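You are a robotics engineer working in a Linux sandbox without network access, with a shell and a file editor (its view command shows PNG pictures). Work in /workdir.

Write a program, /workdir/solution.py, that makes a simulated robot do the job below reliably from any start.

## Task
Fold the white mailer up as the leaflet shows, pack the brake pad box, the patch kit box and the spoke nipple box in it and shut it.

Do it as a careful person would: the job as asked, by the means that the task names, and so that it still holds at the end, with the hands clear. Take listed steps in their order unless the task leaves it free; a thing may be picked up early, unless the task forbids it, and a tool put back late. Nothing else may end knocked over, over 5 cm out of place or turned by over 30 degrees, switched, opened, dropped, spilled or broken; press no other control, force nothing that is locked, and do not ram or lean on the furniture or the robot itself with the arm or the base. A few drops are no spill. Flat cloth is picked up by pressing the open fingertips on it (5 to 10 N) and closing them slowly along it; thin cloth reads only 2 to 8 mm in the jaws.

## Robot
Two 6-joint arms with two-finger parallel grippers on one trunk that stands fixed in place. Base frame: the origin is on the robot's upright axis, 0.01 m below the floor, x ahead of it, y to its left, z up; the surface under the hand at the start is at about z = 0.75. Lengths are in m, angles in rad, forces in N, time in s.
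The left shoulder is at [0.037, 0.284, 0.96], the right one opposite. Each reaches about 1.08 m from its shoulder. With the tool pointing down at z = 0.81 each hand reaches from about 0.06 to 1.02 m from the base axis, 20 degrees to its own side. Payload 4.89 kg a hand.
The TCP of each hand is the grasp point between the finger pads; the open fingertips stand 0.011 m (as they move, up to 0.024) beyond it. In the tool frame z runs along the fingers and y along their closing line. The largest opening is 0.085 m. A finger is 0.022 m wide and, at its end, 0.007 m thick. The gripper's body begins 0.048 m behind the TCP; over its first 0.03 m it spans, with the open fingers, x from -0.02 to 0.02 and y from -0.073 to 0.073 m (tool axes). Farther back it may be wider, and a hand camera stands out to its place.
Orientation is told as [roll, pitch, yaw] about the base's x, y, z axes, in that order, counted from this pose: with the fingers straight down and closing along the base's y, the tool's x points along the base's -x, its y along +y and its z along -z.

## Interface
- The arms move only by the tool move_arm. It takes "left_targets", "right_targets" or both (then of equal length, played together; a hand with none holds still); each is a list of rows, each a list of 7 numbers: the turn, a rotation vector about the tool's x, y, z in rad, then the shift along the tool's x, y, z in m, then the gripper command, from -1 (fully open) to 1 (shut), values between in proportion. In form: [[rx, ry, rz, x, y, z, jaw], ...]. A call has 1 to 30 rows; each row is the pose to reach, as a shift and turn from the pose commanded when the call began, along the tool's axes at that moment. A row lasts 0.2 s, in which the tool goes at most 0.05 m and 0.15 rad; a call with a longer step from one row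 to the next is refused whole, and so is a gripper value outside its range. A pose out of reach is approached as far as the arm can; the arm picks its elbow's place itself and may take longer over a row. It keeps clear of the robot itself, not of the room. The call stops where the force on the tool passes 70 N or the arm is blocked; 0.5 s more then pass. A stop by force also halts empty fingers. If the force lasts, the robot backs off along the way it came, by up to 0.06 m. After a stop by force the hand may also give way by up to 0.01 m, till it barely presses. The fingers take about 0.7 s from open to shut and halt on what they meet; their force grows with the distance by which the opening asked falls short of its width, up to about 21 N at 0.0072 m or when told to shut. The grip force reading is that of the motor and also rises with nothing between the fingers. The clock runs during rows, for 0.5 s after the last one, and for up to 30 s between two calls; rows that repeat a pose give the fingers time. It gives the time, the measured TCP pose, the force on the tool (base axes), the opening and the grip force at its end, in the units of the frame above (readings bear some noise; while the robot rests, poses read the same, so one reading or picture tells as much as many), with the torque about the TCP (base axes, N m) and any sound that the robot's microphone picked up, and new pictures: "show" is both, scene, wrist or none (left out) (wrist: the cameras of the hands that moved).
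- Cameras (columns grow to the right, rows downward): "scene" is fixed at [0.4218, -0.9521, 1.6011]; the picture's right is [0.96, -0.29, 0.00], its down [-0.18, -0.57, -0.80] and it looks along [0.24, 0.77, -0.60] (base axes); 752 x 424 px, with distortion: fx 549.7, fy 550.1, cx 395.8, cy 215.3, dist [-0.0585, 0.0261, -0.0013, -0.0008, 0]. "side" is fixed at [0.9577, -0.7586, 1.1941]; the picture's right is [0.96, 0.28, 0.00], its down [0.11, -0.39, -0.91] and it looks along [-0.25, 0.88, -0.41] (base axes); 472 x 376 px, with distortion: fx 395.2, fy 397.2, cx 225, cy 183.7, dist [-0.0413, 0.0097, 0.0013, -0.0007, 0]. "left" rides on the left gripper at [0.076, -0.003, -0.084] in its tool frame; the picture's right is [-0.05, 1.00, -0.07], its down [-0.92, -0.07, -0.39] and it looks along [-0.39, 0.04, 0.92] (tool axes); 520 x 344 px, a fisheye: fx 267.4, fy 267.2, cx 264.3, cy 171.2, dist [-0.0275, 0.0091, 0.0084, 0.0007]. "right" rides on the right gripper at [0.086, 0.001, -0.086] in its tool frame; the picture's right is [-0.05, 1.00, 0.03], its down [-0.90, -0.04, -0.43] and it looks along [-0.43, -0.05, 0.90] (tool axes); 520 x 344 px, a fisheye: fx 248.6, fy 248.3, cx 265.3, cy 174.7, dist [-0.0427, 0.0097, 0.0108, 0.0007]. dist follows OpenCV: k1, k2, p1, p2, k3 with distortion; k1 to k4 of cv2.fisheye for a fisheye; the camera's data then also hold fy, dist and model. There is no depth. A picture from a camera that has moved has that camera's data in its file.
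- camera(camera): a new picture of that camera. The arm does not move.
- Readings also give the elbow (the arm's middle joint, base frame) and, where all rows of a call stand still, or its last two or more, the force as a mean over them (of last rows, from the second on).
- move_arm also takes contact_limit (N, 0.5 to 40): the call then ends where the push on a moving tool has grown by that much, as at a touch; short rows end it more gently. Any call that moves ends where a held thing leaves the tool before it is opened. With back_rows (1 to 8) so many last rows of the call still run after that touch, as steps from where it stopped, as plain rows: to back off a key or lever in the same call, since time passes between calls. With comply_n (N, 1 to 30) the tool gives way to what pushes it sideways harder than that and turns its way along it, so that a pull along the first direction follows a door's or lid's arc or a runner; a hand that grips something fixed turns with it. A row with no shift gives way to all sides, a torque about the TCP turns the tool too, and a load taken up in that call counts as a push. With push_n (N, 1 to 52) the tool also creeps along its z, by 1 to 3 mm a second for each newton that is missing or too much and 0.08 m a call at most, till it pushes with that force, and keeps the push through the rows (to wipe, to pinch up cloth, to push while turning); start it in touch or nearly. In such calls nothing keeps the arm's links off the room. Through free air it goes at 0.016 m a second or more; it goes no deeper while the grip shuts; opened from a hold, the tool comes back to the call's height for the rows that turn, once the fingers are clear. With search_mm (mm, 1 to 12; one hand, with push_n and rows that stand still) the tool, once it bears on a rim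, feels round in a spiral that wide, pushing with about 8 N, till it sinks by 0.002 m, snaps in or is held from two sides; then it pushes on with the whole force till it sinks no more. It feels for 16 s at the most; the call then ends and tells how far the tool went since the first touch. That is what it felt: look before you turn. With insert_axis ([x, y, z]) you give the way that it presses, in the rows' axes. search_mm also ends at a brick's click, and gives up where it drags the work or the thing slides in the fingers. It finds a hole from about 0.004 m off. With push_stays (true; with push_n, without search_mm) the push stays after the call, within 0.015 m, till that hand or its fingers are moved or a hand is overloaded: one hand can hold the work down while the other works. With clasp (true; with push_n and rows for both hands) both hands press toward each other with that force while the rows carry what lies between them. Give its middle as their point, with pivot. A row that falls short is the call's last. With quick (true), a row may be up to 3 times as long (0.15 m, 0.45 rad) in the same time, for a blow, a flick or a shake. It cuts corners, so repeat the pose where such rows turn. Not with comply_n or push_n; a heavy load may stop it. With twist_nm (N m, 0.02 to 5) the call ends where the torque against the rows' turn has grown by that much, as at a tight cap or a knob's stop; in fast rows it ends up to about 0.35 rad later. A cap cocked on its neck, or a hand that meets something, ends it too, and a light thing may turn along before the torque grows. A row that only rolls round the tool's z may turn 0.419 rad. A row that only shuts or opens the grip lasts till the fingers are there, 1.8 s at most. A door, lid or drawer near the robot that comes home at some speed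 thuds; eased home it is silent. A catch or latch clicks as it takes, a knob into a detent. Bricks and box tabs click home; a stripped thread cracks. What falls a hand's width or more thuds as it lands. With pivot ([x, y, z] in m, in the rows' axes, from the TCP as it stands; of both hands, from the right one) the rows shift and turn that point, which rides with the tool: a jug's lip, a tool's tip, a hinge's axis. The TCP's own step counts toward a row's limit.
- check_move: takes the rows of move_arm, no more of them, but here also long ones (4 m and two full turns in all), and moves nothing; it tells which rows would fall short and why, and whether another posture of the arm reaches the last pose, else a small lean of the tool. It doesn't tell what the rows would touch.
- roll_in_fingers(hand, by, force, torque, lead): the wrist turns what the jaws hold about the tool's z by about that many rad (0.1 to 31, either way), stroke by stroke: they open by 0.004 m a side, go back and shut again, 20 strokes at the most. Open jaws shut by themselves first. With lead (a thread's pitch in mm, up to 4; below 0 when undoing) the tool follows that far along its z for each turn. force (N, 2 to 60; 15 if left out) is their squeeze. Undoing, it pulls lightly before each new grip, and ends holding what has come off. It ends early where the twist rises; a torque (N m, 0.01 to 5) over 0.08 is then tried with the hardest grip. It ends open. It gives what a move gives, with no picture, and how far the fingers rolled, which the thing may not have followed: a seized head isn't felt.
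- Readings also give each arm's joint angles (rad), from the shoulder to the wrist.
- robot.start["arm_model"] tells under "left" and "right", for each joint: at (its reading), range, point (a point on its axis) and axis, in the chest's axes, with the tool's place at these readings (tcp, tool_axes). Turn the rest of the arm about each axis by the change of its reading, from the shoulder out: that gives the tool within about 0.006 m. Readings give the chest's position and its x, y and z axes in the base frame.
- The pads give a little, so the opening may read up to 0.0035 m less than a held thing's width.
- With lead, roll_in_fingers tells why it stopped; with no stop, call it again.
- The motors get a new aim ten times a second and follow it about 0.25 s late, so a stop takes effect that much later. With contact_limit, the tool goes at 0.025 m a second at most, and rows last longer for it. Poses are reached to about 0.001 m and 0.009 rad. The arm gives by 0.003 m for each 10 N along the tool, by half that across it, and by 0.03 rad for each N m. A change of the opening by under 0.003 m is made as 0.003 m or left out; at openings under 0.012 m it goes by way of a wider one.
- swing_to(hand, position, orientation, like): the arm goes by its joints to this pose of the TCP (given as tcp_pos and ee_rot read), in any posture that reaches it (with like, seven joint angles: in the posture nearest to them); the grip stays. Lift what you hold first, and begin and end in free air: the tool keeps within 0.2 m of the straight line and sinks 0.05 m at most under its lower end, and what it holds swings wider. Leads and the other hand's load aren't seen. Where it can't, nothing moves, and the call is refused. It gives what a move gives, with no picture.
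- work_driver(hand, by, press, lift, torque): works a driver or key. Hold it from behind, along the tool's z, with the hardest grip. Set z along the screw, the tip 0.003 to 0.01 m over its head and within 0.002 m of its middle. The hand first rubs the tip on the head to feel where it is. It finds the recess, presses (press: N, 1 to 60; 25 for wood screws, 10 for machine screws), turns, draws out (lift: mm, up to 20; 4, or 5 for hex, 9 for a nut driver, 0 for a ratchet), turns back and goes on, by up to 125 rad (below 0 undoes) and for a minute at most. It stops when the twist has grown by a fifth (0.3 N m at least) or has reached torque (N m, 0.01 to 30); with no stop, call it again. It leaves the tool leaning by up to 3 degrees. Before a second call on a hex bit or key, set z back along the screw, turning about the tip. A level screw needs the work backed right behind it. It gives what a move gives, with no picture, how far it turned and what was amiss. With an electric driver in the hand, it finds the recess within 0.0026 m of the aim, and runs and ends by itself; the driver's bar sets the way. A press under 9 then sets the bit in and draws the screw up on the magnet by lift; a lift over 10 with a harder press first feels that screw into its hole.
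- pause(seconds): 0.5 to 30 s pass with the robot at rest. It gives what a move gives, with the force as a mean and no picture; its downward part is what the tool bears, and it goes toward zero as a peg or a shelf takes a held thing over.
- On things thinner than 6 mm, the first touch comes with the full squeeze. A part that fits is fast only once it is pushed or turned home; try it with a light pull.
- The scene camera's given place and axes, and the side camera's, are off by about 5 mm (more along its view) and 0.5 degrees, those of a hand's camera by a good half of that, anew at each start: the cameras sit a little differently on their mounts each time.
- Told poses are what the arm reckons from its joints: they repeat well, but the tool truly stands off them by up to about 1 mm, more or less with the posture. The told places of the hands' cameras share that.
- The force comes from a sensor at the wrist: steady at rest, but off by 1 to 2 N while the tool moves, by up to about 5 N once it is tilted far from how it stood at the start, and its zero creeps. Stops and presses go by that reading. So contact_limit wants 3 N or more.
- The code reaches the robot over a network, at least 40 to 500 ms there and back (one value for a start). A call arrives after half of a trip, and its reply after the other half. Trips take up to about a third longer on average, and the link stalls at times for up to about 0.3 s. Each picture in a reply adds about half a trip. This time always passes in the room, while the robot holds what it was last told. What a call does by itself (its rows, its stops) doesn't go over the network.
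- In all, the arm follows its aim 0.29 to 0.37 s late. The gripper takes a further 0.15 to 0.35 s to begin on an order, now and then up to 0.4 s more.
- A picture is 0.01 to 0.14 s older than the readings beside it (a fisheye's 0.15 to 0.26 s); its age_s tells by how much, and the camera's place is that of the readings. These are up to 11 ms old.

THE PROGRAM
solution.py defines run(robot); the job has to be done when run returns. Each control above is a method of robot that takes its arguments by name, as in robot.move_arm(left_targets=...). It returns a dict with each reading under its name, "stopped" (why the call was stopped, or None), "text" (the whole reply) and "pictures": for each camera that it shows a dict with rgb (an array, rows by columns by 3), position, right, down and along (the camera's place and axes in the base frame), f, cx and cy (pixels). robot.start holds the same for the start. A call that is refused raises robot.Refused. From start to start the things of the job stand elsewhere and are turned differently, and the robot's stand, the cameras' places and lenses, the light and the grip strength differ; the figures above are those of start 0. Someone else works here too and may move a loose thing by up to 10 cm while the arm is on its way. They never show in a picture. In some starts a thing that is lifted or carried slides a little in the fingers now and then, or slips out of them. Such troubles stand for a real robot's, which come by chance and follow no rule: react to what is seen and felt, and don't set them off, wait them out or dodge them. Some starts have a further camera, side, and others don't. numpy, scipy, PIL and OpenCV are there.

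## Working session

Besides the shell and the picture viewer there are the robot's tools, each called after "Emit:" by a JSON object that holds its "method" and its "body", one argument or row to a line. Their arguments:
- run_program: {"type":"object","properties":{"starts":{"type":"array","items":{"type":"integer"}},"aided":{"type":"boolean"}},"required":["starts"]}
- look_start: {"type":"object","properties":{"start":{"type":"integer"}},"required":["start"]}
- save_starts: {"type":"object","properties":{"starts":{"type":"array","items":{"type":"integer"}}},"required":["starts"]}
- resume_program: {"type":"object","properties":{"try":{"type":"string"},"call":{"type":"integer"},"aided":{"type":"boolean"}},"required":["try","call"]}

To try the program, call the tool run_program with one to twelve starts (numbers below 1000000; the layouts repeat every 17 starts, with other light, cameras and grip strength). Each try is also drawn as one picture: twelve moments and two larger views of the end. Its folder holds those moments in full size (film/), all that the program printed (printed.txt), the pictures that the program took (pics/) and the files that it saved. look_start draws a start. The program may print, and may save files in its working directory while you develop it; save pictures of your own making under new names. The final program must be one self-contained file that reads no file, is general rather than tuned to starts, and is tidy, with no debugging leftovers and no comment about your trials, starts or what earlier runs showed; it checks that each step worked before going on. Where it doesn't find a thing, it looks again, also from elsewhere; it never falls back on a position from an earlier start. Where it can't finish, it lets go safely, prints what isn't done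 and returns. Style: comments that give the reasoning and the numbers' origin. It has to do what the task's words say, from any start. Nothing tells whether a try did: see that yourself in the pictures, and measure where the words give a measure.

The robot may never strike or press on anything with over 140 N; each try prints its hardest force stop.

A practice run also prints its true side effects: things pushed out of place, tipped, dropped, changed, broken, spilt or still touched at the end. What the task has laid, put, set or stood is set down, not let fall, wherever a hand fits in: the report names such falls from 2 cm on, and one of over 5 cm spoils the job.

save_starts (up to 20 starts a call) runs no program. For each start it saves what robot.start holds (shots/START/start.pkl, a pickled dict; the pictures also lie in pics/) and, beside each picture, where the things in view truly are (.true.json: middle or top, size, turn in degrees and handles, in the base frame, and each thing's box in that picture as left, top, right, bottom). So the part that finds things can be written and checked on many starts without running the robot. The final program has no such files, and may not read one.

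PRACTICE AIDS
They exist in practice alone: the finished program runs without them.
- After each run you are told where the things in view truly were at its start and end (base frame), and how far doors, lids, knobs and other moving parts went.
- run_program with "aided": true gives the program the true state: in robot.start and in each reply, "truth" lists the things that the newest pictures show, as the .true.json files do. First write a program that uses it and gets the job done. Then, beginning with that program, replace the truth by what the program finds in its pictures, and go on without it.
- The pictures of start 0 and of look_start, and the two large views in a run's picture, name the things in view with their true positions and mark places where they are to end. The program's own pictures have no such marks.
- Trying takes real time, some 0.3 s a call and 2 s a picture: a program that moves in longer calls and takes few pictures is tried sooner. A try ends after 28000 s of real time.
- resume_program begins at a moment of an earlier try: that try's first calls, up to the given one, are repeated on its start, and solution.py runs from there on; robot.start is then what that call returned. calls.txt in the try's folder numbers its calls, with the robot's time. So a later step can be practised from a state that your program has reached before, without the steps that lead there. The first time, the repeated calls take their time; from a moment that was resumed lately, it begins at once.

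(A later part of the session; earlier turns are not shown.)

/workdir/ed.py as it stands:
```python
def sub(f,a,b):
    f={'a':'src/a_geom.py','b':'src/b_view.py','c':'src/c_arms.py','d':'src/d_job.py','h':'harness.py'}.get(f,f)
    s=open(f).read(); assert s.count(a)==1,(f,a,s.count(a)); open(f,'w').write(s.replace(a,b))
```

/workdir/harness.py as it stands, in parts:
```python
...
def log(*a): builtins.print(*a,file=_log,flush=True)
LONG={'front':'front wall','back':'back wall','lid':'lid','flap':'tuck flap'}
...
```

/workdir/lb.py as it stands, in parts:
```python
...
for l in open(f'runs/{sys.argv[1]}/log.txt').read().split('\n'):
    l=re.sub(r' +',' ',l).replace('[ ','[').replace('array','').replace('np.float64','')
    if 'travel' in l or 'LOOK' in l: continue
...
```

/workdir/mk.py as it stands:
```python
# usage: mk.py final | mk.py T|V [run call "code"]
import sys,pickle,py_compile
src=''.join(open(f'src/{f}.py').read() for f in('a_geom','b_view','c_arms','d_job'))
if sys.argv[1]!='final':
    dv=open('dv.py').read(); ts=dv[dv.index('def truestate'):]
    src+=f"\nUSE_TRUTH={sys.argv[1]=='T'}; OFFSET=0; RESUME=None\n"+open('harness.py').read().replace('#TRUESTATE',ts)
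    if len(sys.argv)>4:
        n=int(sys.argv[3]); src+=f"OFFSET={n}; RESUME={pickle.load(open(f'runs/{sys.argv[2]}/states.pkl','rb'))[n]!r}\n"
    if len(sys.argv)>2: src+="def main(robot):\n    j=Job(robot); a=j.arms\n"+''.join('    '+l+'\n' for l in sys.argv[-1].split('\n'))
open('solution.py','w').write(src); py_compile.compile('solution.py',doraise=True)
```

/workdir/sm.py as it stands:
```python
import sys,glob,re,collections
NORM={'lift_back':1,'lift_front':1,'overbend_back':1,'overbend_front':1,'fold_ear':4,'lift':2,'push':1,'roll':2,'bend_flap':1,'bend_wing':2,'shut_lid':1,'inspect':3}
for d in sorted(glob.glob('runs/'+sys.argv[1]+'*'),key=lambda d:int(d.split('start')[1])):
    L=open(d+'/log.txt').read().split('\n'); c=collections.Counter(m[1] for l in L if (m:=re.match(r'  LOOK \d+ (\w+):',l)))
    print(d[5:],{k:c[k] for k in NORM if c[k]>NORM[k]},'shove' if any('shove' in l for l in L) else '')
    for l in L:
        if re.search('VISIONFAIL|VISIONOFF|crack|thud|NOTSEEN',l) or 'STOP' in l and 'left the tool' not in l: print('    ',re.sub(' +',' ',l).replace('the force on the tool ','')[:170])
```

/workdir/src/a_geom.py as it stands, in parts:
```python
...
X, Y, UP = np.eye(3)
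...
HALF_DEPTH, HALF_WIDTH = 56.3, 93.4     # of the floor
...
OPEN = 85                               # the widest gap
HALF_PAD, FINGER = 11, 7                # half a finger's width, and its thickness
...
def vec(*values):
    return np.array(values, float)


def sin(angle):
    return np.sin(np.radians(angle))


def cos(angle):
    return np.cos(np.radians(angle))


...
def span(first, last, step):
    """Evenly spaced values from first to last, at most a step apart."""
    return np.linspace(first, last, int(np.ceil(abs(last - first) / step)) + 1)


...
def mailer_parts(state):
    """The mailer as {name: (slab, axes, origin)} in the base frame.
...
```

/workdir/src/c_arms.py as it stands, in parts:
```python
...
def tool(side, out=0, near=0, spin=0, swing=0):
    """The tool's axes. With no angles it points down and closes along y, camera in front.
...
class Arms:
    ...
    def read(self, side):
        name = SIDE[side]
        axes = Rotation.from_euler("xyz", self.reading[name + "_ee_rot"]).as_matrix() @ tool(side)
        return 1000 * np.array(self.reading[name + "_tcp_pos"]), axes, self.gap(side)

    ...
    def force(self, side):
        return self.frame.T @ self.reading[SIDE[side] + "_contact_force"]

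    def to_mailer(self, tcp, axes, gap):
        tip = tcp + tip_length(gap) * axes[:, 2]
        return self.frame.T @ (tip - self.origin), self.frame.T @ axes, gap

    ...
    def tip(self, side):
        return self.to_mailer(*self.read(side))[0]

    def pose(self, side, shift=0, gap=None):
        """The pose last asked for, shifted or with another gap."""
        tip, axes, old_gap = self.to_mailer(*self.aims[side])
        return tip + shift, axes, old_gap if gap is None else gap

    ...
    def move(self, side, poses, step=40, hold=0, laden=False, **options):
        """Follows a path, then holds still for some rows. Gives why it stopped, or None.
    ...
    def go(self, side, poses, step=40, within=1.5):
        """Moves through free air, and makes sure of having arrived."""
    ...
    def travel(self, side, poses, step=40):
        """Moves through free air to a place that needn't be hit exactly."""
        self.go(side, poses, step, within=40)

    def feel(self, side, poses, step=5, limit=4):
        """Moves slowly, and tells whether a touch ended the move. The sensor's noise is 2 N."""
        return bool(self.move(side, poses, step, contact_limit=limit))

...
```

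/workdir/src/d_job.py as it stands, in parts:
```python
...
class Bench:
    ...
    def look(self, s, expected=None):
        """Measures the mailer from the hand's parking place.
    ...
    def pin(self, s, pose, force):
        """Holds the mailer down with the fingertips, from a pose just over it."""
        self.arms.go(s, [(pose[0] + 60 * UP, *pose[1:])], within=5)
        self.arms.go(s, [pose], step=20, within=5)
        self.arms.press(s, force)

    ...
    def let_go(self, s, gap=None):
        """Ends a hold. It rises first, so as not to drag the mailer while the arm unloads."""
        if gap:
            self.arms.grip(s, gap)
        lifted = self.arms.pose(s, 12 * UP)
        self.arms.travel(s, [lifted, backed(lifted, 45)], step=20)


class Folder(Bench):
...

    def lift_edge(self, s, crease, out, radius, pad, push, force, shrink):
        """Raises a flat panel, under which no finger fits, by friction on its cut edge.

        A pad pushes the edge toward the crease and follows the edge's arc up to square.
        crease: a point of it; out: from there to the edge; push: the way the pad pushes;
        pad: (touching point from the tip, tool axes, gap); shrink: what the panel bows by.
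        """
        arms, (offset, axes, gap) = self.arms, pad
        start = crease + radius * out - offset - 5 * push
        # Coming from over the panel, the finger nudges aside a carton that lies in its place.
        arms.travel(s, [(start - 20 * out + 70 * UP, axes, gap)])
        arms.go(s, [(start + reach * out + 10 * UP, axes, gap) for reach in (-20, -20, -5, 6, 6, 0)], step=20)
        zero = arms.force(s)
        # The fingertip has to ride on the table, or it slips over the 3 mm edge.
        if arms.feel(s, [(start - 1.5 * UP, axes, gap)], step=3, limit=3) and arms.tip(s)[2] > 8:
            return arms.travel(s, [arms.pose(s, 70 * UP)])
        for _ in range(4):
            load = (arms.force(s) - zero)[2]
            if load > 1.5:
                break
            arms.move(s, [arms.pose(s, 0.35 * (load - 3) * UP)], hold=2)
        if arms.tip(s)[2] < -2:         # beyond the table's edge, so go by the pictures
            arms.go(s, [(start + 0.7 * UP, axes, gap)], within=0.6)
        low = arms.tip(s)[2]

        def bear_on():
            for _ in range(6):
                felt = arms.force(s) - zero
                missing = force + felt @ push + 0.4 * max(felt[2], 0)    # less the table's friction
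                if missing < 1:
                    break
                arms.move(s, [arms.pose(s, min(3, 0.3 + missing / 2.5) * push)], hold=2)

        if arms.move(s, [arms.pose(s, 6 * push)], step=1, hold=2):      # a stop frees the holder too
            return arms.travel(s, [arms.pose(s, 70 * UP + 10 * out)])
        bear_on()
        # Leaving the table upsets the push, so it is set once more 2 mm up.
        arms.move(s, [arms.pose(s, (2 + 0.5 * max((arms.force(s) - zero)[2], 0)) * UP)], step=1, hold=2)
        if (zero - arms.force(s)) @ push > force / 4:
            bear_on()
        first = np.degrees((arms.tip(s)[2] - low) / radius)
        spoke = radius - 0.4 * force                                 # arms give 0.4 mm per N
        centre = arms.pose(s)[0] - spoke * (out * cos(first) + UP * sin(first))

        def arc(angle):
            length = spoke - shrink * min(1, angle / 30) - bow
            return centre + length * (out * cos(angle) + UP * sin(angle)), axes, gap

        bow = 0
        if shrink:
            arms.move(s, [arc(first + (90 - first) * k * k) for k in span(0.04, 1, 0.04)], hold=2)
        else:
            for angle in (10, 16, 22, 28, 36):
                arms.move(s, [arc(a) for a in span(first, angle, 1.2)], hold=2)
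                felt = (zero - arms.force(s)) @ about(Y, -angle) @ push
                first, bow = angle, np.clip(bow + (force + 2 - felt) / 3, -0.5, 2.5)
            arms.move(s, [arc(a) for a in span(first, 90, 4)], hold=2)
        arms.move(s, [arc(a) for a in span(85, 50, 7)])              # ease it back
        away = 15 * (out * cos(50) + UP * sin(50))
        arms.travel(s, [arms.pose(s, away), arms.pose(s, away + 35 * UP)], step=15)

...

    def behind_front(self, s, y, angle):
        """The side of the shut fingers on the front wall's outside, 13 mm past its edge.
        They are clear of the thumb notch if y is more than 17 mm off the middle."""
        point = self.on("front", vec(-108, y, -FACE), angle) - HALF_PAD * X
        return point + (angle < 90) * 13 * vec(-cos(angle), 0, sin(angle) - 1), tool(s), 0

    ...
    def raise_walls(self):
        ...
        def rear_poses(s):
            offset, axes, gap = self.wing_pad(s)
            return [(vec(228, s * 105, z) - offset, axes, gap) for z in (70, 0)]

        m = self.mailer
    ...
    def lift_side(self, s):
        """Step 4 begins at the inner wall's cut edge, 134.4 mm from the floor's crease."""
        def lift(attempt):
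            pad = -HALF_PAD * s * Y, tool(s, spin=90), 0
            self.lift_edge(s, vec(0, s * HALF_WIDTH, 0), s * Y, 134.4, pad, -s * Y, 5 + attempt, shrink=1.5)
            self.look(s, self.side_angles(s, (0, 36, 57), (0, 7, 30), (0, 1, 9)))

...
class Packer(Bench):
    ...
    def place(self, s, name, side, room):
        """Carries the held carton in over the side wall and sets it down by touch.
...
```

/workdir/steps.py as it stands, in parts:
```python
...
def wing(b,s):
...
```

```bash
cd /workdir; W=120 ./lg 065_start592219 24 36; W=125 ./lg 065_start592219 37 | grep -E "LOOK|STOP|overbend_front|lift_edge:89" | cut -c1-125
```

```text
[24] lift_edge:873 r[181.7 -97.2 3.3] F[0.9 -0.6 1.5] g85.2/0 
[25] lift_edge:873 r[181.8 -97.2 3.1] F[-0.4 -0.9 3.9] g85.2/1 
[26] lift_edge:886 r[177.4 -95.9 3.1] F[3.8 -0.7 3.6] g85.2/0 
[27] bear_on:884 r[177.1 -95.6 3.3] F[9.4 -3.1 2.1] g85.6/1 
[28] lift_edge:890 r[176.3 -95.6 5.3] F[10.1 -3.8 -0.3] g85.6/1 
[29] lift_edge:906 r[173.5 -95.4 31.4] F[7.5 -3.7 0.6] g85.6/1 B=6 Lid=6 rW=2 
[30] lift_edge:906 r[169.7 -95.6 47.2] F[7.3 -3.5 0.5] g85.6/0 B=10 Lid=10 
[31] lift_edge:906 r[163.9 -95.8 63.3] F[6.6 -1.8 0.9] g85.6/1 B=13 Lid=13 
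[32] lift_edge:906 r[154.2 -94.9 77.6] F[0.1 -0.1 0.1] g85.2/0 B=1 Lid=0 
[33] lift_edge:906 r[142. -94.3 95.2] F[-0.2 0.1 -0.1] g85.2/0 
[34] lift_edge:909 r[14.4 -94.7 160.1] F[0.4 0. 0.2] g85.2/0 
[35] lift_edge:910 r[115.6 -94.9 123.7] F[-0.2 -0.3 0.1] g85.2/0 
[36] travel:630 r[125.1 -94.9 170.3] F[0.2 -0. 0.2] g85.2/0 
 LOOK 39 lift_back:930 1s q0.57 B=0 Lid=-0 d[-0.3 -0.2 0. ] ERR[0.4 0. 0.2] 
[50] lift_edge:890 r[176.3 -96.4 5.9] F[9.5 -2.1 0.3] g85.6/0 
 LOOK 61 lift_back:930 1s q0.54 B=-1 Lid=4 d[1.3 1.7 0. ] ERR[2.1 1.7 0.4] B:-1/3
[72] lift_edge:890 r[174. -95. 5.5] F[9.3 -1.9 0.4] g85.6/1 
 LOOK 83 lift_back:930 1s q0.59 B=35 Lid=4 d[-2.4 -3. -0.3] ERR[0.2 -1.2 0.2] B:35/32 Lid:4/8
 LOOK 101 lift_front:968 1s q0.51 F=43 B=34 d[0.8 0.6 0.7] ERR[-0.2 -1.2 0.2] Lid:4/7
 LOOK 115 overbend_back:1000 1s q0.44 B=86 Lid=-1 lbE=-19 rbE=-8 d[-0.6 -0.4 -0.1] ERR[-0.6 -0.9 0.2] B:86/88 Lid:-1/-5
[116] overbend_front:1007 r[-130.4 22.7 14.7] F[0.2 0.6 0.4] g0.0/64 
[117] overbend_front:1008 r[-24.5 22.6 34.9] F[-9.2 -1. 17.2] g0.0/70 F=141 lfE=-5 rfE=-5 white=[4 0 2]0/0 
 LOOK 121 overbend_front:1011 1s q0.45 F=87 lfE=-5 rfE=-6 d[2.8 1.5 1. ] ERR[-0.4 -0.9 0.4] B:85/88 Lid:-1/-5
 LOOK 139 fold_tray:1201 1s q0.37 F=90 B=85 Lid=-4 d[-0.7 3.3 0.2] ERR[-0.9 0.3 0.3] rbE:-7/-18
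 LOOK 145 fold_ear:1077 1s q0.39 B=75 Lid=-4 lbE=87 d[-0.5 0.6 -0.1] ERR[-1.1 0.7 0.1] rbE:-7/-18
 LOOK 151 fold_ear:1077 1s q0.40 B=76 Lid=-5 lfE=93 d[1. -0.8 0.1] ERR[-0.1 -0.1 0.2] rbE:-6/-18
 LOOK 155 fold_tray:1205 1s q0.42 F=86 B=76 Lid=-3 d[0.6 -0.5 0.1] ERR[1. -0.6 0.3] 
 LOOK 161 fold_tray:1201 1s q0.47 F=90 B=74 Lid=-4 d[0. 0.9 0.6] ERR[-0. -0.3 0.3] Lid:-4/-6
 LOOK 167 fold_ear:1077 1s q0.48 B=75 Lid=-6 rbE=89 d[0.7 0.4 -0.1] ERR[-0.1 -0.2 0.2] 
 LOOK 173 fold_ear:1077 1s q0.49 B=75 Lid=-6 rfE=92 d[0.4 0.1 0. ] ERR[0.1 -0.3 0.1] 
[180] lift_edge:890 r[0.5 -237.4 3. ] F[0.3 -4.7 0. ] g0.0/71 
 LOOK 185 lift:1099 1s q0.43 rO=40 rT=3 rI=-1 d[0.1 0.3 0.2] ERR[0.5 0.3 0.4] 
 LOOK 189 fold_tray:1205 1s q0.44 F=87 B=76 Lid=-6 d[-0.2 -0.2 -0.3] ERR[0.2 0.7 -0.2] rfE:93/90
 LOOK 195 fold_tray:1201 1s q0.43 F=90 B=75 Lid=-7 d[0.2 -0.8 0.3] ERR[-0. 0.3 0. ] 
[202] lift_edge:890 l[0.8 237.4 3. ] F[0.2 4.7 0.4] g0.0/70 lO=2 
 LOOK 207 lift:1099 1s q0.39 lO=41 lT=5 lI=-4 d[-0.3 0. -0.2] ERR[-0. 0.2 -0.3] lfE:93/90 lI:-4/1
 LOOK 213 push:1116 1s q0.38 B=89 Lid=-6 d[0.1 0.1 0.1] ERR[0. 0.3 -0.2] lfE:93/90 lI:-4/1
 LOOK 226 roll:1190 2s q0.32 lO=90 lT=87 lI=87 B=88 Lid=-5 d[-0.2 -0.6 -0. ] ERR[0. -0.4 -0.1] lfE:93/90 lT:87/90 lI:87/90
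 LOOK 230 fold_tray:1205 1s q0.40 F=90 B=88 Lid=-5 d[0.5 0.6 0.5] ERR[0.3 -0. 0.2] lfE:93/90 lbE:87/90
 LOOK 236 fold_tray:1201 1s q0.41 F=89 B=88 Lid=-5 d[0.7 1.3 0.1] ERR[0.5 0.7 0.4] lfE:93/90 lbE:87/90
 LOOK 248 roll:1190 1s q0.37 rO=89 rT=89 rI=87 B=89 Lid=-5 d[-0.2 -0.1 0.1] ERR[0.2 0.6 0.5] lfE:93/90 lbE:87/90 rT:89/94
 LOOK 252 fold_tray:1205 2s q0.31 F=91 B=89 Lid=-5 d[-0.8 -0.3 -0.4] ERR[-0.5 0.2 0.2] lfE:93/90 rT:90/94
 LOOK 280 inspect:1223 0s q0.36 d[0.8 -1.8 0.2] ERR[0.1 -0.5 0.3] rT:91/94
 LOOK 307 inspect:1223 0s q0.40 d[0.4 0.3 0.1] ERR[0.7 -0.2 0.5] 
 LOOK 335 inspect:1223 0s q0.41 d[0.6 -0.1 -0. ] ERR[0.9 -0.2 0.3] 
 LOOK 343 shut:1502 1s q0.31 Lid=-5 d[-3.2 1.5 0.9] ERR[-3.1 -0.1 0.7] lfE:93/90 rT:90/93
 LOOK 352 bend_flap:1402 2s q0.29 Lid=-2 T=64 d[-1. -0.7 -0.1] ERR[-4.4 -0.2 0.7] B:86/90 Lid:-2/-4 lfE:93/90 rO:92/90 rT:89/
 LOOK 366 bend_wing:1440 1s q0.35 Lid=-2 lW=89 d[1.3 0.2 -0. ] ERR[-2.7 0.1 0.7] F:86/90 B:88/91 lfE:93/90 rO:92/90 rT:89/93
 LOOK 370 shut:1507 1s q0.32 d[3.6 -0.5 -0.4] ERR[0.7 -0.6 0.1] lfE:93/90 lbE:87/90 rT:89/93
 LOOK 376 shut:1502 1s q0.34 Lid=-6 d[1. 2.3 0.2] ERR[1.1 0.7 0.2] lfE:93/90 lbE:87/90 rT:88/93
 LOOK 390 bend_wing:1440 1s q0.37 Lid=-5 rW=91 d[0.4 -0.6 -0.2] ERR[1. 0.6 0.3] lfE:93/90 lbE:87/90 rT:88/93
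 LOOK 394 shut:1507 0s q0.34 d[0. 0. -0.5] ERR[0. 0.1 0.1] lfE:93/90 lbE:87/90 rT:88/93
 LOOK 412 shut_lid:1492 2s q0.32 Lid=94 T=110 d[-2.7 0.6 1. ] ERR[-2.7 0.7 1.1] lfE:93/90 lbE:87/90 rT:88/93
```

```bash
cd /workdir
cat > x9.txt <<'E'
s=-1
robot.camera(camera='right')
def st(): return ' '.join(f"{SPY.T['white mailer '+LONG[k]]['now']:.1f}" for k in('back','lid','right wing'))
def rel():
    m={**j.mailer,**{k:SPY.T['white mailer '+LONG[k]]['now'] for k in('back','lid','right wing')},'x':0,'y':0,'z':0,'yaw':0}
    _,A,o=mailer_parts(m)['right wing']; t,R,g=a.to_mailer(*a.read(s))
    return A.T@(t+s*42.5*R[:,1]-11*R[:,0]-o)
radius=162.5; first=22; spoke=radius-3.4; _,axes,gap=a.pose(s)
centre=a.pose(s)[0]-spoke*(X*cos(first)+UP*sin(first))
for ang in (22,22.5,23,23.5,24,24.5,25,25.5,26,27,28,29,30,32):
    a.move(s,[(centre+spoke*(X*cos(ang)+UP*sin(ang)),axes,gap)],hold=2); log('RESULT',ang,a.force(s),st(),rel(),[round(np.degrees(x),1) for x in a.reading['right_joint angles'][:5]])
E
python3 mk.py V 065_start592219 31 "$(cat x9.txt)"; head -40 runs/065_start592219/calls.txt | tail -12
```

```text
29 64.6 s move_arm
30 67.1 s move_arm
31 69.7 s move_arm
32 72.2 s move_arm
33 75.2 s move_arm
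34 79.6 s move_arm
35 81.7 s move_arm
36 83.7 s move_arm
37 85.7 s move_arm
38 88.4 s move_arm
39 88.8 s camera
40 90.9 s move_arm
```

Emit:
{"method": "resume_program", "body": {
  "try": "065_start592219",
  "call": 31,
  "aided": true
}}

```text
start 592219: the program ran to its end; ended at 92 s after 15 calls; force stops 0; side effects: mailer is still touched; picture: runs/066_start592219/film.png
truly, at the start (base frame, m): white mailer middle [0.395, -0.101, 0.744], turned -58.0 degrees; brake pad box middle [0.42, 0.211, 0.75], turned -86.0 degrees; white mailer inside top [0.398, -0.099, 0.745], turned -58.0 degrees; patch kit box middle [0.381, -0.386, 0.751], turned -85.0 degrees; spoke nipple box middle [0.473, -0.386, 0.75], turned -131.0 degrees; white mailer tuck flap middle [0.615, 0.037, 0.744], turned to -0.0 degrees (shut 90.0, open 0.0); white mailer lid middle [0.544, -0.008, 0.744], turned to -0.0 degrees (shut 90.0, open 0.0); white mailer right lid wing middle [0.601, -0.098, 0.744], turned to 0.0 degrees (shut 90.0, open 0.0); white mailer left lid wing middle [0.488, 0.082, 0.744], turned to 0.0 degrees (shut 90.0, open 0.0); white mailer back wall middle [0.47, -0.054, 0.744], turned to -0.0 degrees (shut 90.0, open 0.0); white mailer right back ear middle [0.53, -0.152, 0.744], turned to 0.0 degrees (shut 90.0, open 0.0); white mailer left back ear middle [0.408, 0.043, 0.744], turned to 0.0 degrees (shut 90.0, open 0.0); mailer leaflet middle [0.826, -0.138, 0.875], turned -98.0 degrees; white mailer right outer wall middle [0.461, -0.208, 0.744], turned to -0.0 degrees (shut 90.0, open 0.0); orange t-shirt middle [0.565, -0.674, 0.772], its own corners (two of the hem, then the upper outer ends) [[0.49, -0.644, 0.744], [0.55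, -0.701, 0.747], [0.543, -0.757, 0.743], [0.521, -0.579, 0.743]], the middle of its top edge [0.659, -0.71, 0.751], 18% lying open; white mailer left outer wall middle [0.328, 0.006, 0.744], turned to -0.0 degrees (shut 90.0, open 0.0)
truly, at the end (base frame, m): white mailer middle [0.394, -0.102, 0.744], turned -58.0 degrees; brake pad box middle [0.42, 0.211, 0.75], turned -86.0 degrees; white mailer inside top [0.397, -0.1, 0.745], turned -58.0 degrees; patch kit box middle [0.381, -0.386, 0.751], turned -85.0 degrees; spoke nipple box middle [0.473, -0.386, 0.75], turned -131.0 degrees; white mailer front wall middle [0.319, -0.149, 0.744], turned to 0.0 degrees (shut 90.0, open 0.0); white mailer right lid wing middle [0.6, -0.098, 0.749], turned to 0.9 degrees (shut 90.0, open 0.0); white mailer back wall middle [0.47, -0.055, 0.745], turned to 2.3 degrees (shut 90.0, open 0.0); white mailer right back ear middle [0.529, -0.153, 0.745], turned to -0.0 degrees (shut 90.0, open 0.0); white mailer right outer wall middle [0.461, -0.209, 0.744], turned to 0.0 degrees (shut 90.0, open 0.0); white mailer right front ear middle [0.381, -0.246, 0.744], turned to 0.0 degrees (shut 90.0, open 0.0); white mailer lid middle [0.544, -0.008, 0.749], turned to 0.5 degrees (shut 90.0, open 0.0); white mailer left outer wall middle [0.327, 0.005, 0.744], turned to 0.0 degrees (shut 90.0, open 0.0); white mailer left front ear middle [0.259, -0.051, 0.744], turned to 0.0 degrees (shut 90.0, open 0.0); white mailer right wall top middle [0.48, -0.239, 0.744], turned to -0.0 degrees (shut 90.0, open 0.0); white mailer tuck flap middle [0.615, 0.036, 0.753], turned to -0.4 degrees (shut 90.0, open 0.0)
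truly, parts that move: white mailer tuck flap turns from 90 (shut) to 0 (open) degrees: -0 at the start, -0.4 to -0 on the way, -0.4 at the end; white mailer lid turns from 90 (shut) to 0 (open) degrees: -0 at the start, -0 to 13.7 on the way, 0.5 at the end; white mailer right lid wing turns from 90 (shut) to 0 (open) degrees: 0 at the start, 0 to 2.8 on the way, 0.9 at the end; white mailer left lid wing turns from 90 (shut) to 0 (open) degrees: 0 at the start, 0 to 0 on the way, 0 at the end; white mailer back wall turns from 90 (shut) to 0 (open) degrees: -0 at the start, -0 to 15.9 on the way, 2.3 at the end; white mailer right back ear turns from 90 (shut) to 0 (open) degrees: 0 at the start, 0 to 0 on the way, -0 at the end; white mailer left back ear turns from 90 (shut) to 0 (open) degrees: 0 at the start, 0 to 0 on the way, 0 at the end; white mailer right outer wall turns from 90 (shut) to 0 (open) degrees: -0 at the start, -0 to -0 on the way, 0 at the end
```

```bash
cd /workdir; grep RESULT runs/066_start592219/log.txt | sed 's/  */ /g; s/np.float64//g; s/RESULT//'
```

```text
 22 [ 6.3 -2. 0.9] 13.4 12.7 2.8 [220. -92.3 1.1] [(19.2), (31.4), (0.0), (100.5), (129.6)]
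 22.5 [ 6.4 -3.3 1. ] 13.7 12.8 2.8 [220.3 -92.3 1.3] [(19.2), (31.2), (0.0), (100.6), (129.5)]
 23 [ 5.9 -3.4 0.8] 14.3 12.9 2.8 [220.2 -92.4 1. ] [(19.2), (31.0), (0.0), (100.6), (129.3)]
 23.5 [ 6.1 -3.3 0.7] 14.4 13.2 2.8 [220.2 -92.3 1.4] [(19.2), (30.9), (0.0), (100.7), (129.3)]
 24 [ 5.7 -3.3 0.7] 14.8 13.5 2.8 [220.2 -92.3 1.2] [(19.2), (30.7), (0.0), (100.8), (129.1)]
 24.5 [ 6. -3.3 1. ] 15.1 13.7 2.8 [220.3 -92.3 1.3] [(19.2), (30.5), (0.0), (100.8), (129.0)]
 25 [ 5.5 -3.3 1.1] 15.6 13.7 2.8 [220.2 -92.3 1.6] [(19.2), (30.3), (0.0), (100.9), (128.9)]
 25.5 [ 5.5 -2.7 0.9] 15.9 13.6 2.8 [220.2 -92.3 1.7] [(19.2), (30.2), (0.0), (101.0), (128.8)]
 26 [-0. -0.2 0.3] 2.3 0.5 0.9 [204.3 -91.8 62.3] [(19.2), (30.0), (0.0), (101.1), (128.4)]
 27 [0.1 0. 0.3] 2.3 0.5 0.9 [203.3 -92.1 64.8] [(19.1), (29.6), (0.0), (101.2), (128.2)]
 28 [-0.6 -0.1 0.3] 2.3 0.5 0.9 [202.3 -91.8 67.3] [(19.1), (29.3), (0.0), (101.3), (128.0)]
 29 [-0.3 0.1 0.4] 2.3 0.5 0.9 [200.9 -92.2 69.5] [(19.1), (28.9), (0.0), (101.5), (127.8)]
 30 [ 0.1 -0.1 0. ] 2.3 0.5 0.9 [199.6 -92.1 71.9] [(19.1), (28.6), (0.0), (101.6), (127.6)]
 32 [-0.4 -0.2 0. ] 2.3 0.5 0.9 [197.4 -92.1 77.5] [(19.0), (27.8), (0.0), (101.9), (127.0)]
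```

```bash
cd /workdir
python3 - <<'E'
from ed import sub
s=open('src/d_job.py').read()
a=s.index('    def lift_edge'); b=s.index('    def behind_front')
new='''    def lift_edge(self, s, crease, out, radius, pad, push, force, shrink):
        """Raises a flat panel, under which no finger fits, by friction on its cut edge.

        A pad pushes the edge toward the crease and follows the edge's arc up to square.
        crease: a point of it; out: from there to the edge; push: the way the pad pushes;
        pad(point, angle): the pose that touches this point; shrink: what the panel bows by.
        """
        arms, start = self.arms, crease + radius * out - 5 * push
        # Coming from over the panel, the finger nudges aside a carton that lies in its place.
        arms.travel(s, [pad(start - 20 * out + 70 * UP)])
        arms.go(s, [pad(start + reach * out + 10 * UP) for reach in (-20, -20, -5, 6, 6, 0)], step=20)
        zero = arms.force(s)

        def height():
            return arms.tip(s)[2] - pad(start)[0][2]

        # The fingertip has to ride on the table, or it slips over the 3 mm edge.
        if arms.feel(s, [pad(start - 1.5 * UP)], step=3, limit=3) and height() > 7:
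            return arms.travel(s, [arms.pose(s, 70 * UP)])
        for _ in range(4):
            load = (arms.force(s) - zero)[2]
            if load > 1.5:
                break
            arms.move(s, [arms.pose(s, 0.35 * (load - 3) * UP)], hold=2)
        if height() < -2.5:             # beyond the table's edge, so go by the pictures
            arms.go(s, [pad(start + 0.7 * UP)], within=0.6)
        low = height()

        def bear_on():
            for _ in range(6):
                felt = arms.force(s) - zero
                missing = force + felt @ push + 0.4 * max(felt[2], 0)    # less the table's friction
                if missing < 1:
                    break
                arms.move(s, [arms.pose(s, min(3, 0.3 + missing / 2.5) * push)], hold=2)

        if arms.move(s, [arms.pose(s, 6 * push)], step=1, hold=2):      # a stop frees the holder too
            return arms.travel(s, [arms.pose(s, 70 * UP + 10 * out)])
        bear_on()
        # Leaving the table upsets the push, so it is set once more 2 mm up.
        arms.move(s, [arms.pose(s, (2 + 0.5 * max((arms.force(s) - zero)[2], 0)) * UP)], step=1, hold=2)
        if (zero - arms.force(s)) @ push > force / 4:
            bear_on()
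        first = np.degrees((height() - low) / radius)
        spoke = radius - 0.4 * force                                 # arms give 0.4 mm per N
        touch = start + arms.pose(s)[0] - pad(start)[0]
        centre = touch - spoke * (out * cos(first) + UP * sin(first))

        def arc(angle):
            length = spoke - shrink * min(1, angle / 30)
            return pad(centre + length * (out * cos(angle) + UP * sin(angle)), angle)

        arms.move(s, [arc(first + (90 - first) * k * k) for k in span(0.02, 1, 0.025)], hold=2)
        arms.move(s, [arc(a) for a in span(85, 50, 7)])              # ease it back
        away = 15 * (out * cos(50) + UP * sin(50))
        arms.travel(s, [arms.pose(s, away), arms.pose(s, away + 35 * UP)], step=15)

    @staticmethod
    def wing_pad(s, point, angle=0):
        """The open jaws, with the outer corner of the far pad at the rear edge of a wing.

        A corner slips off a stiff crease's edge as that tilts. So once there is room the pad
        rocks over onto its inner side, which then reaches some 5 mm below the card.
        """
        rock = np.clip((angle - 5) / 11, 0, 1)
        axes = tool(s, out=10 - 10 * rock, near=-2.5, spin=90, swing=24 - 9 * rock)
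        return point - axes @ (HALF_PAD, s * OPEN / 2, 0), axes, OPEN

    def lift_back(self, s, attempt):
        """The back wall comes up with the lid, which is lifted by its wing.

        The wing's rear edge slants by 19 degrees, and is met 157.5 mm from the crease. That
        resists with 1 to 2.5 N there, which a push of 6.5 N carries by friction.
        """
        self.pin(-s, (vec(-20, s * 25, 9), tool(-s, out=30, spin=90), 0), 30)
        self.lift_edge(s, vec(HALF_DEPTH, s * 113, 0), X, 157.5, partial(self.wing_pad, s),
                       vec(-cos(19), -s * sin(19), 0), 6.5 + attempt % 3, shrink=-0.5)
        self.let_go(-s)
        self.look(s, {"back": (0, 35, 50), "lid": (-10, 1, 25)})

'''
open('src/d_job.py','w').write(s[:a]+new+s[b:])
sub('d','''            offset, axes, gap = self.wing_pad(s)
            return [(vec(228, s * 105, z) - offset, axes, gap) for z in (70, 0)]
''','''            return [self.wing_pad(s, vec(224, s * 115, z), angle) for z, angle in ((70, 0), (0, 0), (45, 16))]
''')
sub('d','''        def lift(attempt):
            pad = -HALF_PAD * s * Y, tool(s, spin=90), 0
''','''        def pad(point, _=0):            # the side of the shut fingers
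            return point + HALF_PAD * s * Y, tool(s, spin=90), 0

        def lift(attempt):
''')
E
python3 sm.py 051 | cut -c1-200; cat t20.py | head -20
python3 mk.py V 054_start592219 17 "j.lift_back(-1,0)"
```

```text
051_start17 {} 
      SPOT 225 brake [-51.5 341.9 40.5 85.3 42. ] ERR[-46.8 -27.3 0.9 -0.7 -1. ] VISIONOFF
051_start20 {'lift_back': 2} 
051_start21 {} 
      SPOT 82 spoke [ 215.2 -178.8 -65.6 51.5 38. ] ERR[12.2 0.8 1.1 -1.5 0. ] VISIONOFF
051_start23 {} 
051_start24 {} 
051_start25 {'push': 2} 
      SPOT 81 patch [-103.5 -272.1 61.9 61.7 42.5] ERR[ 5.3 3.3 -0.3 -13.3 -2.5] VISIONOFF
051_start26 {} 
      SPOT 82 spoke [ 193.5 -231. -64.8 50.5 39.6] ERR[10.1 4. -0.2 -1.5 1.6] VISIONOFF
051_start27 {'lift_back': 3, 'lift_front': 5} 
051_start29 {} 
051_start30 {} 
051_start31 {'lift_back': 3} 
      SPOT 111 patch [ 75.8 -261.8 64.5 59.8 40.1] ERR[ 3.2 4.4 1.5 -6.2 0.1] VISIONOFF
051_start32 {} 
import sys,glob,re
for d in sorted(sum([glob.glob('runs/'+p+'*') for p in sys.argv[2:]],[])):
    L=open(d+'/log.txt').read().split('\n')
    for i,l in enumerate(L):
        if 'LOOK' in l and ' '+sys.argv[1]+':' in l:
            seg=[x for x in L[max(0,i-14):i] if 'lift_edge' in x or 'bear_on' in x][-6:-2]
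            out=[]
            for x in seg:
                m=re.search(r'\] (\w+):\d+ \w\[(.*?)\] F\[(.*?)\] g\S+(.*)',x); p=[float(v) for v in m[2].split()]; f=[float(v) for v in m[3].split()]
                out.append(f"z{p[2]:.1f} F{f[0]:.0f},{f[1]:.0f},{f[2]:.1f} "+re.sub(r'white.*','',m[4]).strip())
            print(d[5:].replace('start',''),'|'.join(out))
```

Emit:
{"method": "resume_program", "body": {
  "try": "054_start592219",
  "call": 17,
  "aided": true
}}

```text
start 592219: the program ran to its end; ended at 82 s after 17 calls; force stops 0; side effects: none; picture: runs/067_start592219/film.png
truly, at the start (base frame, m): white mailer middle [0.395, -0.101, 0.744], turned -58.0 degrees; brake pad box middle [0.42, 0.211, 0.75], turned -86.0 degrees; white mailer inside top [0.398, -0.099, 0.745], turned -58.0 degrees; patch kit box middle [0.381, -0.386, 0.751], turned -85.0 degrees; spoke nipple box middle [0.473, -0.386, 0.75], turned -131.0 degrees; white mailer tuck flap middle [0.615, 0.037, 0.744], turned to -0.0 degrees (shut 90.0, open 0.0); white mailer lid middle [0.544, -0.008, 0.744], turned to -0.0 degrees (shut 90.0, open 0.0); white mailer right lid wing middle [0.601, -0.098, 0.744], turned to 0.0 degrees (shut 90.0, open 0.0); white mailer left lid wing middle [0.488, 0.082, 0.744], turned to 0.0 degrees (shut 90.0, open 0.0); white mailer back wall middle [0.47, -0.054, 0.744], turned to -0.0 degrees (shut 90.0, open 0.0); white mailer right back ear middle [0.53, -0.152, 0.744], turned to 0.0 degrees (shut 90.0, open 0.0); white mailer left back ear middle [0.408, 0.043, 0.744], turned to 0.0 degrees (shut 90.0, open 0.0); mailer leaflet middle [0.826, -0.138, 0.875], turned -98.0 degrees; white mailer right outer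 wall middle [0.461, -0.208, 0.744], turned to -0.0 degrees (shut 90.0, open 0.0); orange t-shirt middle [0.565, -0.674, 0.772], its own corners (two of the hem, then the upper outer ends) [[0.49, -0.644, 0.744], [0.55, -0.701, 0.747], [0.543, -0.757, 0.743], [0.521, -0.579, 0.743]], the middle of its top edge [0.659, -0.71, 0.751], 18% lying open; white mailer left outer wall middle [0.328, 0.006, 0.744], turned to -0.0 degrees (shut 90.0, open 0.0)
truly, at the end (base frame, m): white mailer middle [0.395, -0.102, 0.744], turned -58.0 degrees; brake pad box middle [0.42, 0.211, 0.75], turned -86.0 degrees; white mailer inside top [0.398, -0.099, 0.745], turned -58.0 degrees; patch kit box middle [0.381, -0.386, 0.751], turned -85.0 degrees; spoke nipple box middle [0.473, -0.386, 0.75], turned -131.0 degrees; white mailer front wall middle [0.319, -0.148, 0.744], turned to 0.1 degrees (shut 90.0, open 0.0); white mailer back wall middle [0.47, -0.054, 0.744], turned to 0.2 degrees (shut 90.0, open 0.0); white mailer left outer wall middle [0.328, 0.005, 0.744], turned to 0.0 degrees (shut 90.0, open 0.0); white mailer left front ear middle [0.26, -0.05, 0.744], turned to 0.0 degrees (shut 90.0, open 0.0); white mailer right outer wall middle [0.461, -0.208, 0.744], turned to 0.0 degrees (shut 90.0, open 0.0); white mailer right front ear middle [0.381, -0.245, 0.744], turned to 0.0 degrees (shut 90.0, open 0.0); white mailer left back ear middle [0.408, 0.042, 0.744], turned to -0.0 degrees (shut 90.0, open 0.0); white mailer left wall top middle [0.309, 0.036, 0.744], turned to -0.0 degrees (shut 90.0, open 0.0); white mailer right back ear middle [0.53, -0.153, 0.744], turned to -0.0 degrees (shut 90.0, open 0.0); white mailer right wall top middle [0.48, -0.239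, 0.744], turned to -0.0 degrees (shut 90.0, open 0.0); white mailer left inner wall middle [0.29, 0.066, 0.744], turned to -0.0 degrees (shut 90.0, open 0.0)
truly, parts that move: white mailer tuck flap turns from 90 (shut) to 0 (open) degrees: -0 at the start, -0 to -0 on the way, 0 at the end; white mailer lid turns from 90 (shut) to 0 (open) degrees: -0 at the start, -0.3 to 0.4 on the way, -0.3 at the end; white mailer right lid wing turns from 90 (shut) to 0 (open) degrees: 0 at the start, 0 to 0.9 on the way, 0.9 at the end; white mailer left lid wing turns from 90 (shut) to 0 (open) degrees: 0 at the start, 0 to 0 on the way, 0 at the end; white mailer back wall turns from 90 (shut) to 0 (open) degrees: -0 at the start, -0 to 0.6 on the way, 0.2 at the end; white mailer right back ear turns from 90 (shut) to 0 (open) degrees: 0 at the start, 0 to 0 on the way, -0 at the end; white mailer left back ear turns from 90 (shut) to 0 (open) degrees: 0 at the start, 0 to 0 on the way, -0 at the end; white mailer right outer wall turns from 90 (shut) to 0 (open) degrees: -0 at the start, -0 to -0 on the way, 0 at the end
```

```bash
cd /workdir; W=120 ./lg 067_start592219 20
```

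```text
[20] pin:816 l[-20. -25.5 8.1] F[-1.6 5.9 28.7] g0.0/71 
[21] travel:630 r[163.7 -86.6 72.5] F[-0.1 -0.3 0. ] g85.2/0 
[22] lift_edge:863 r[184.4 -87.7 14.1] F[0.1 -0.2 -0.3] g85.2/0 
[23] lift_edge:870 r[184.2 -87.8 5.8] F[-0.4 0. 0.6] g85.2/0 TOUCH
[24] lift_edge:876 r[184.2 -87.7 5.7] F[0.4 -0.7 1.7] g85.2/0 
[25] lift_edge:889 r[179.2 -86.2 5.4] F[3.4 -0.6 1.4] g85.2/0 
[26] bear_on:887 r[179. -86.1 5.2] F[6. -2.8 0.3] g85.2/1 
[27] lift_edge:893 r[178.8 -86.3 8. ] F[6.8 -3.2 -0.2] g85.2/0 
[29] lift_edge:905 r[18.4 -91.6 158.6] F[0.2 -0.1 0.5] g85.2/0 
[30] lift_edge:906 r[118. -90.3 122. ] F[-0.2 -0.2 0.3] g85.2/0 
[31] travel:630 r[127.5 -90.3 169. ] F[-0.3 -0.5 -0.4] g85.2/0 
[32] travel:630 l[-20.2 -3. 45.7] F[-1. -0.2 -0.3] g0.0/62 
[33] travel:630 r[-139.7 -148.3 189.9] F[-0.3 -0.4 -0.1] g85.2/0 
 LOOK 34 lift_back:931 1s q0.56 B=1 Lid=-1 d[0.1 -0.9 0. ] ERR[0.4 -0.6 0.2] 
```

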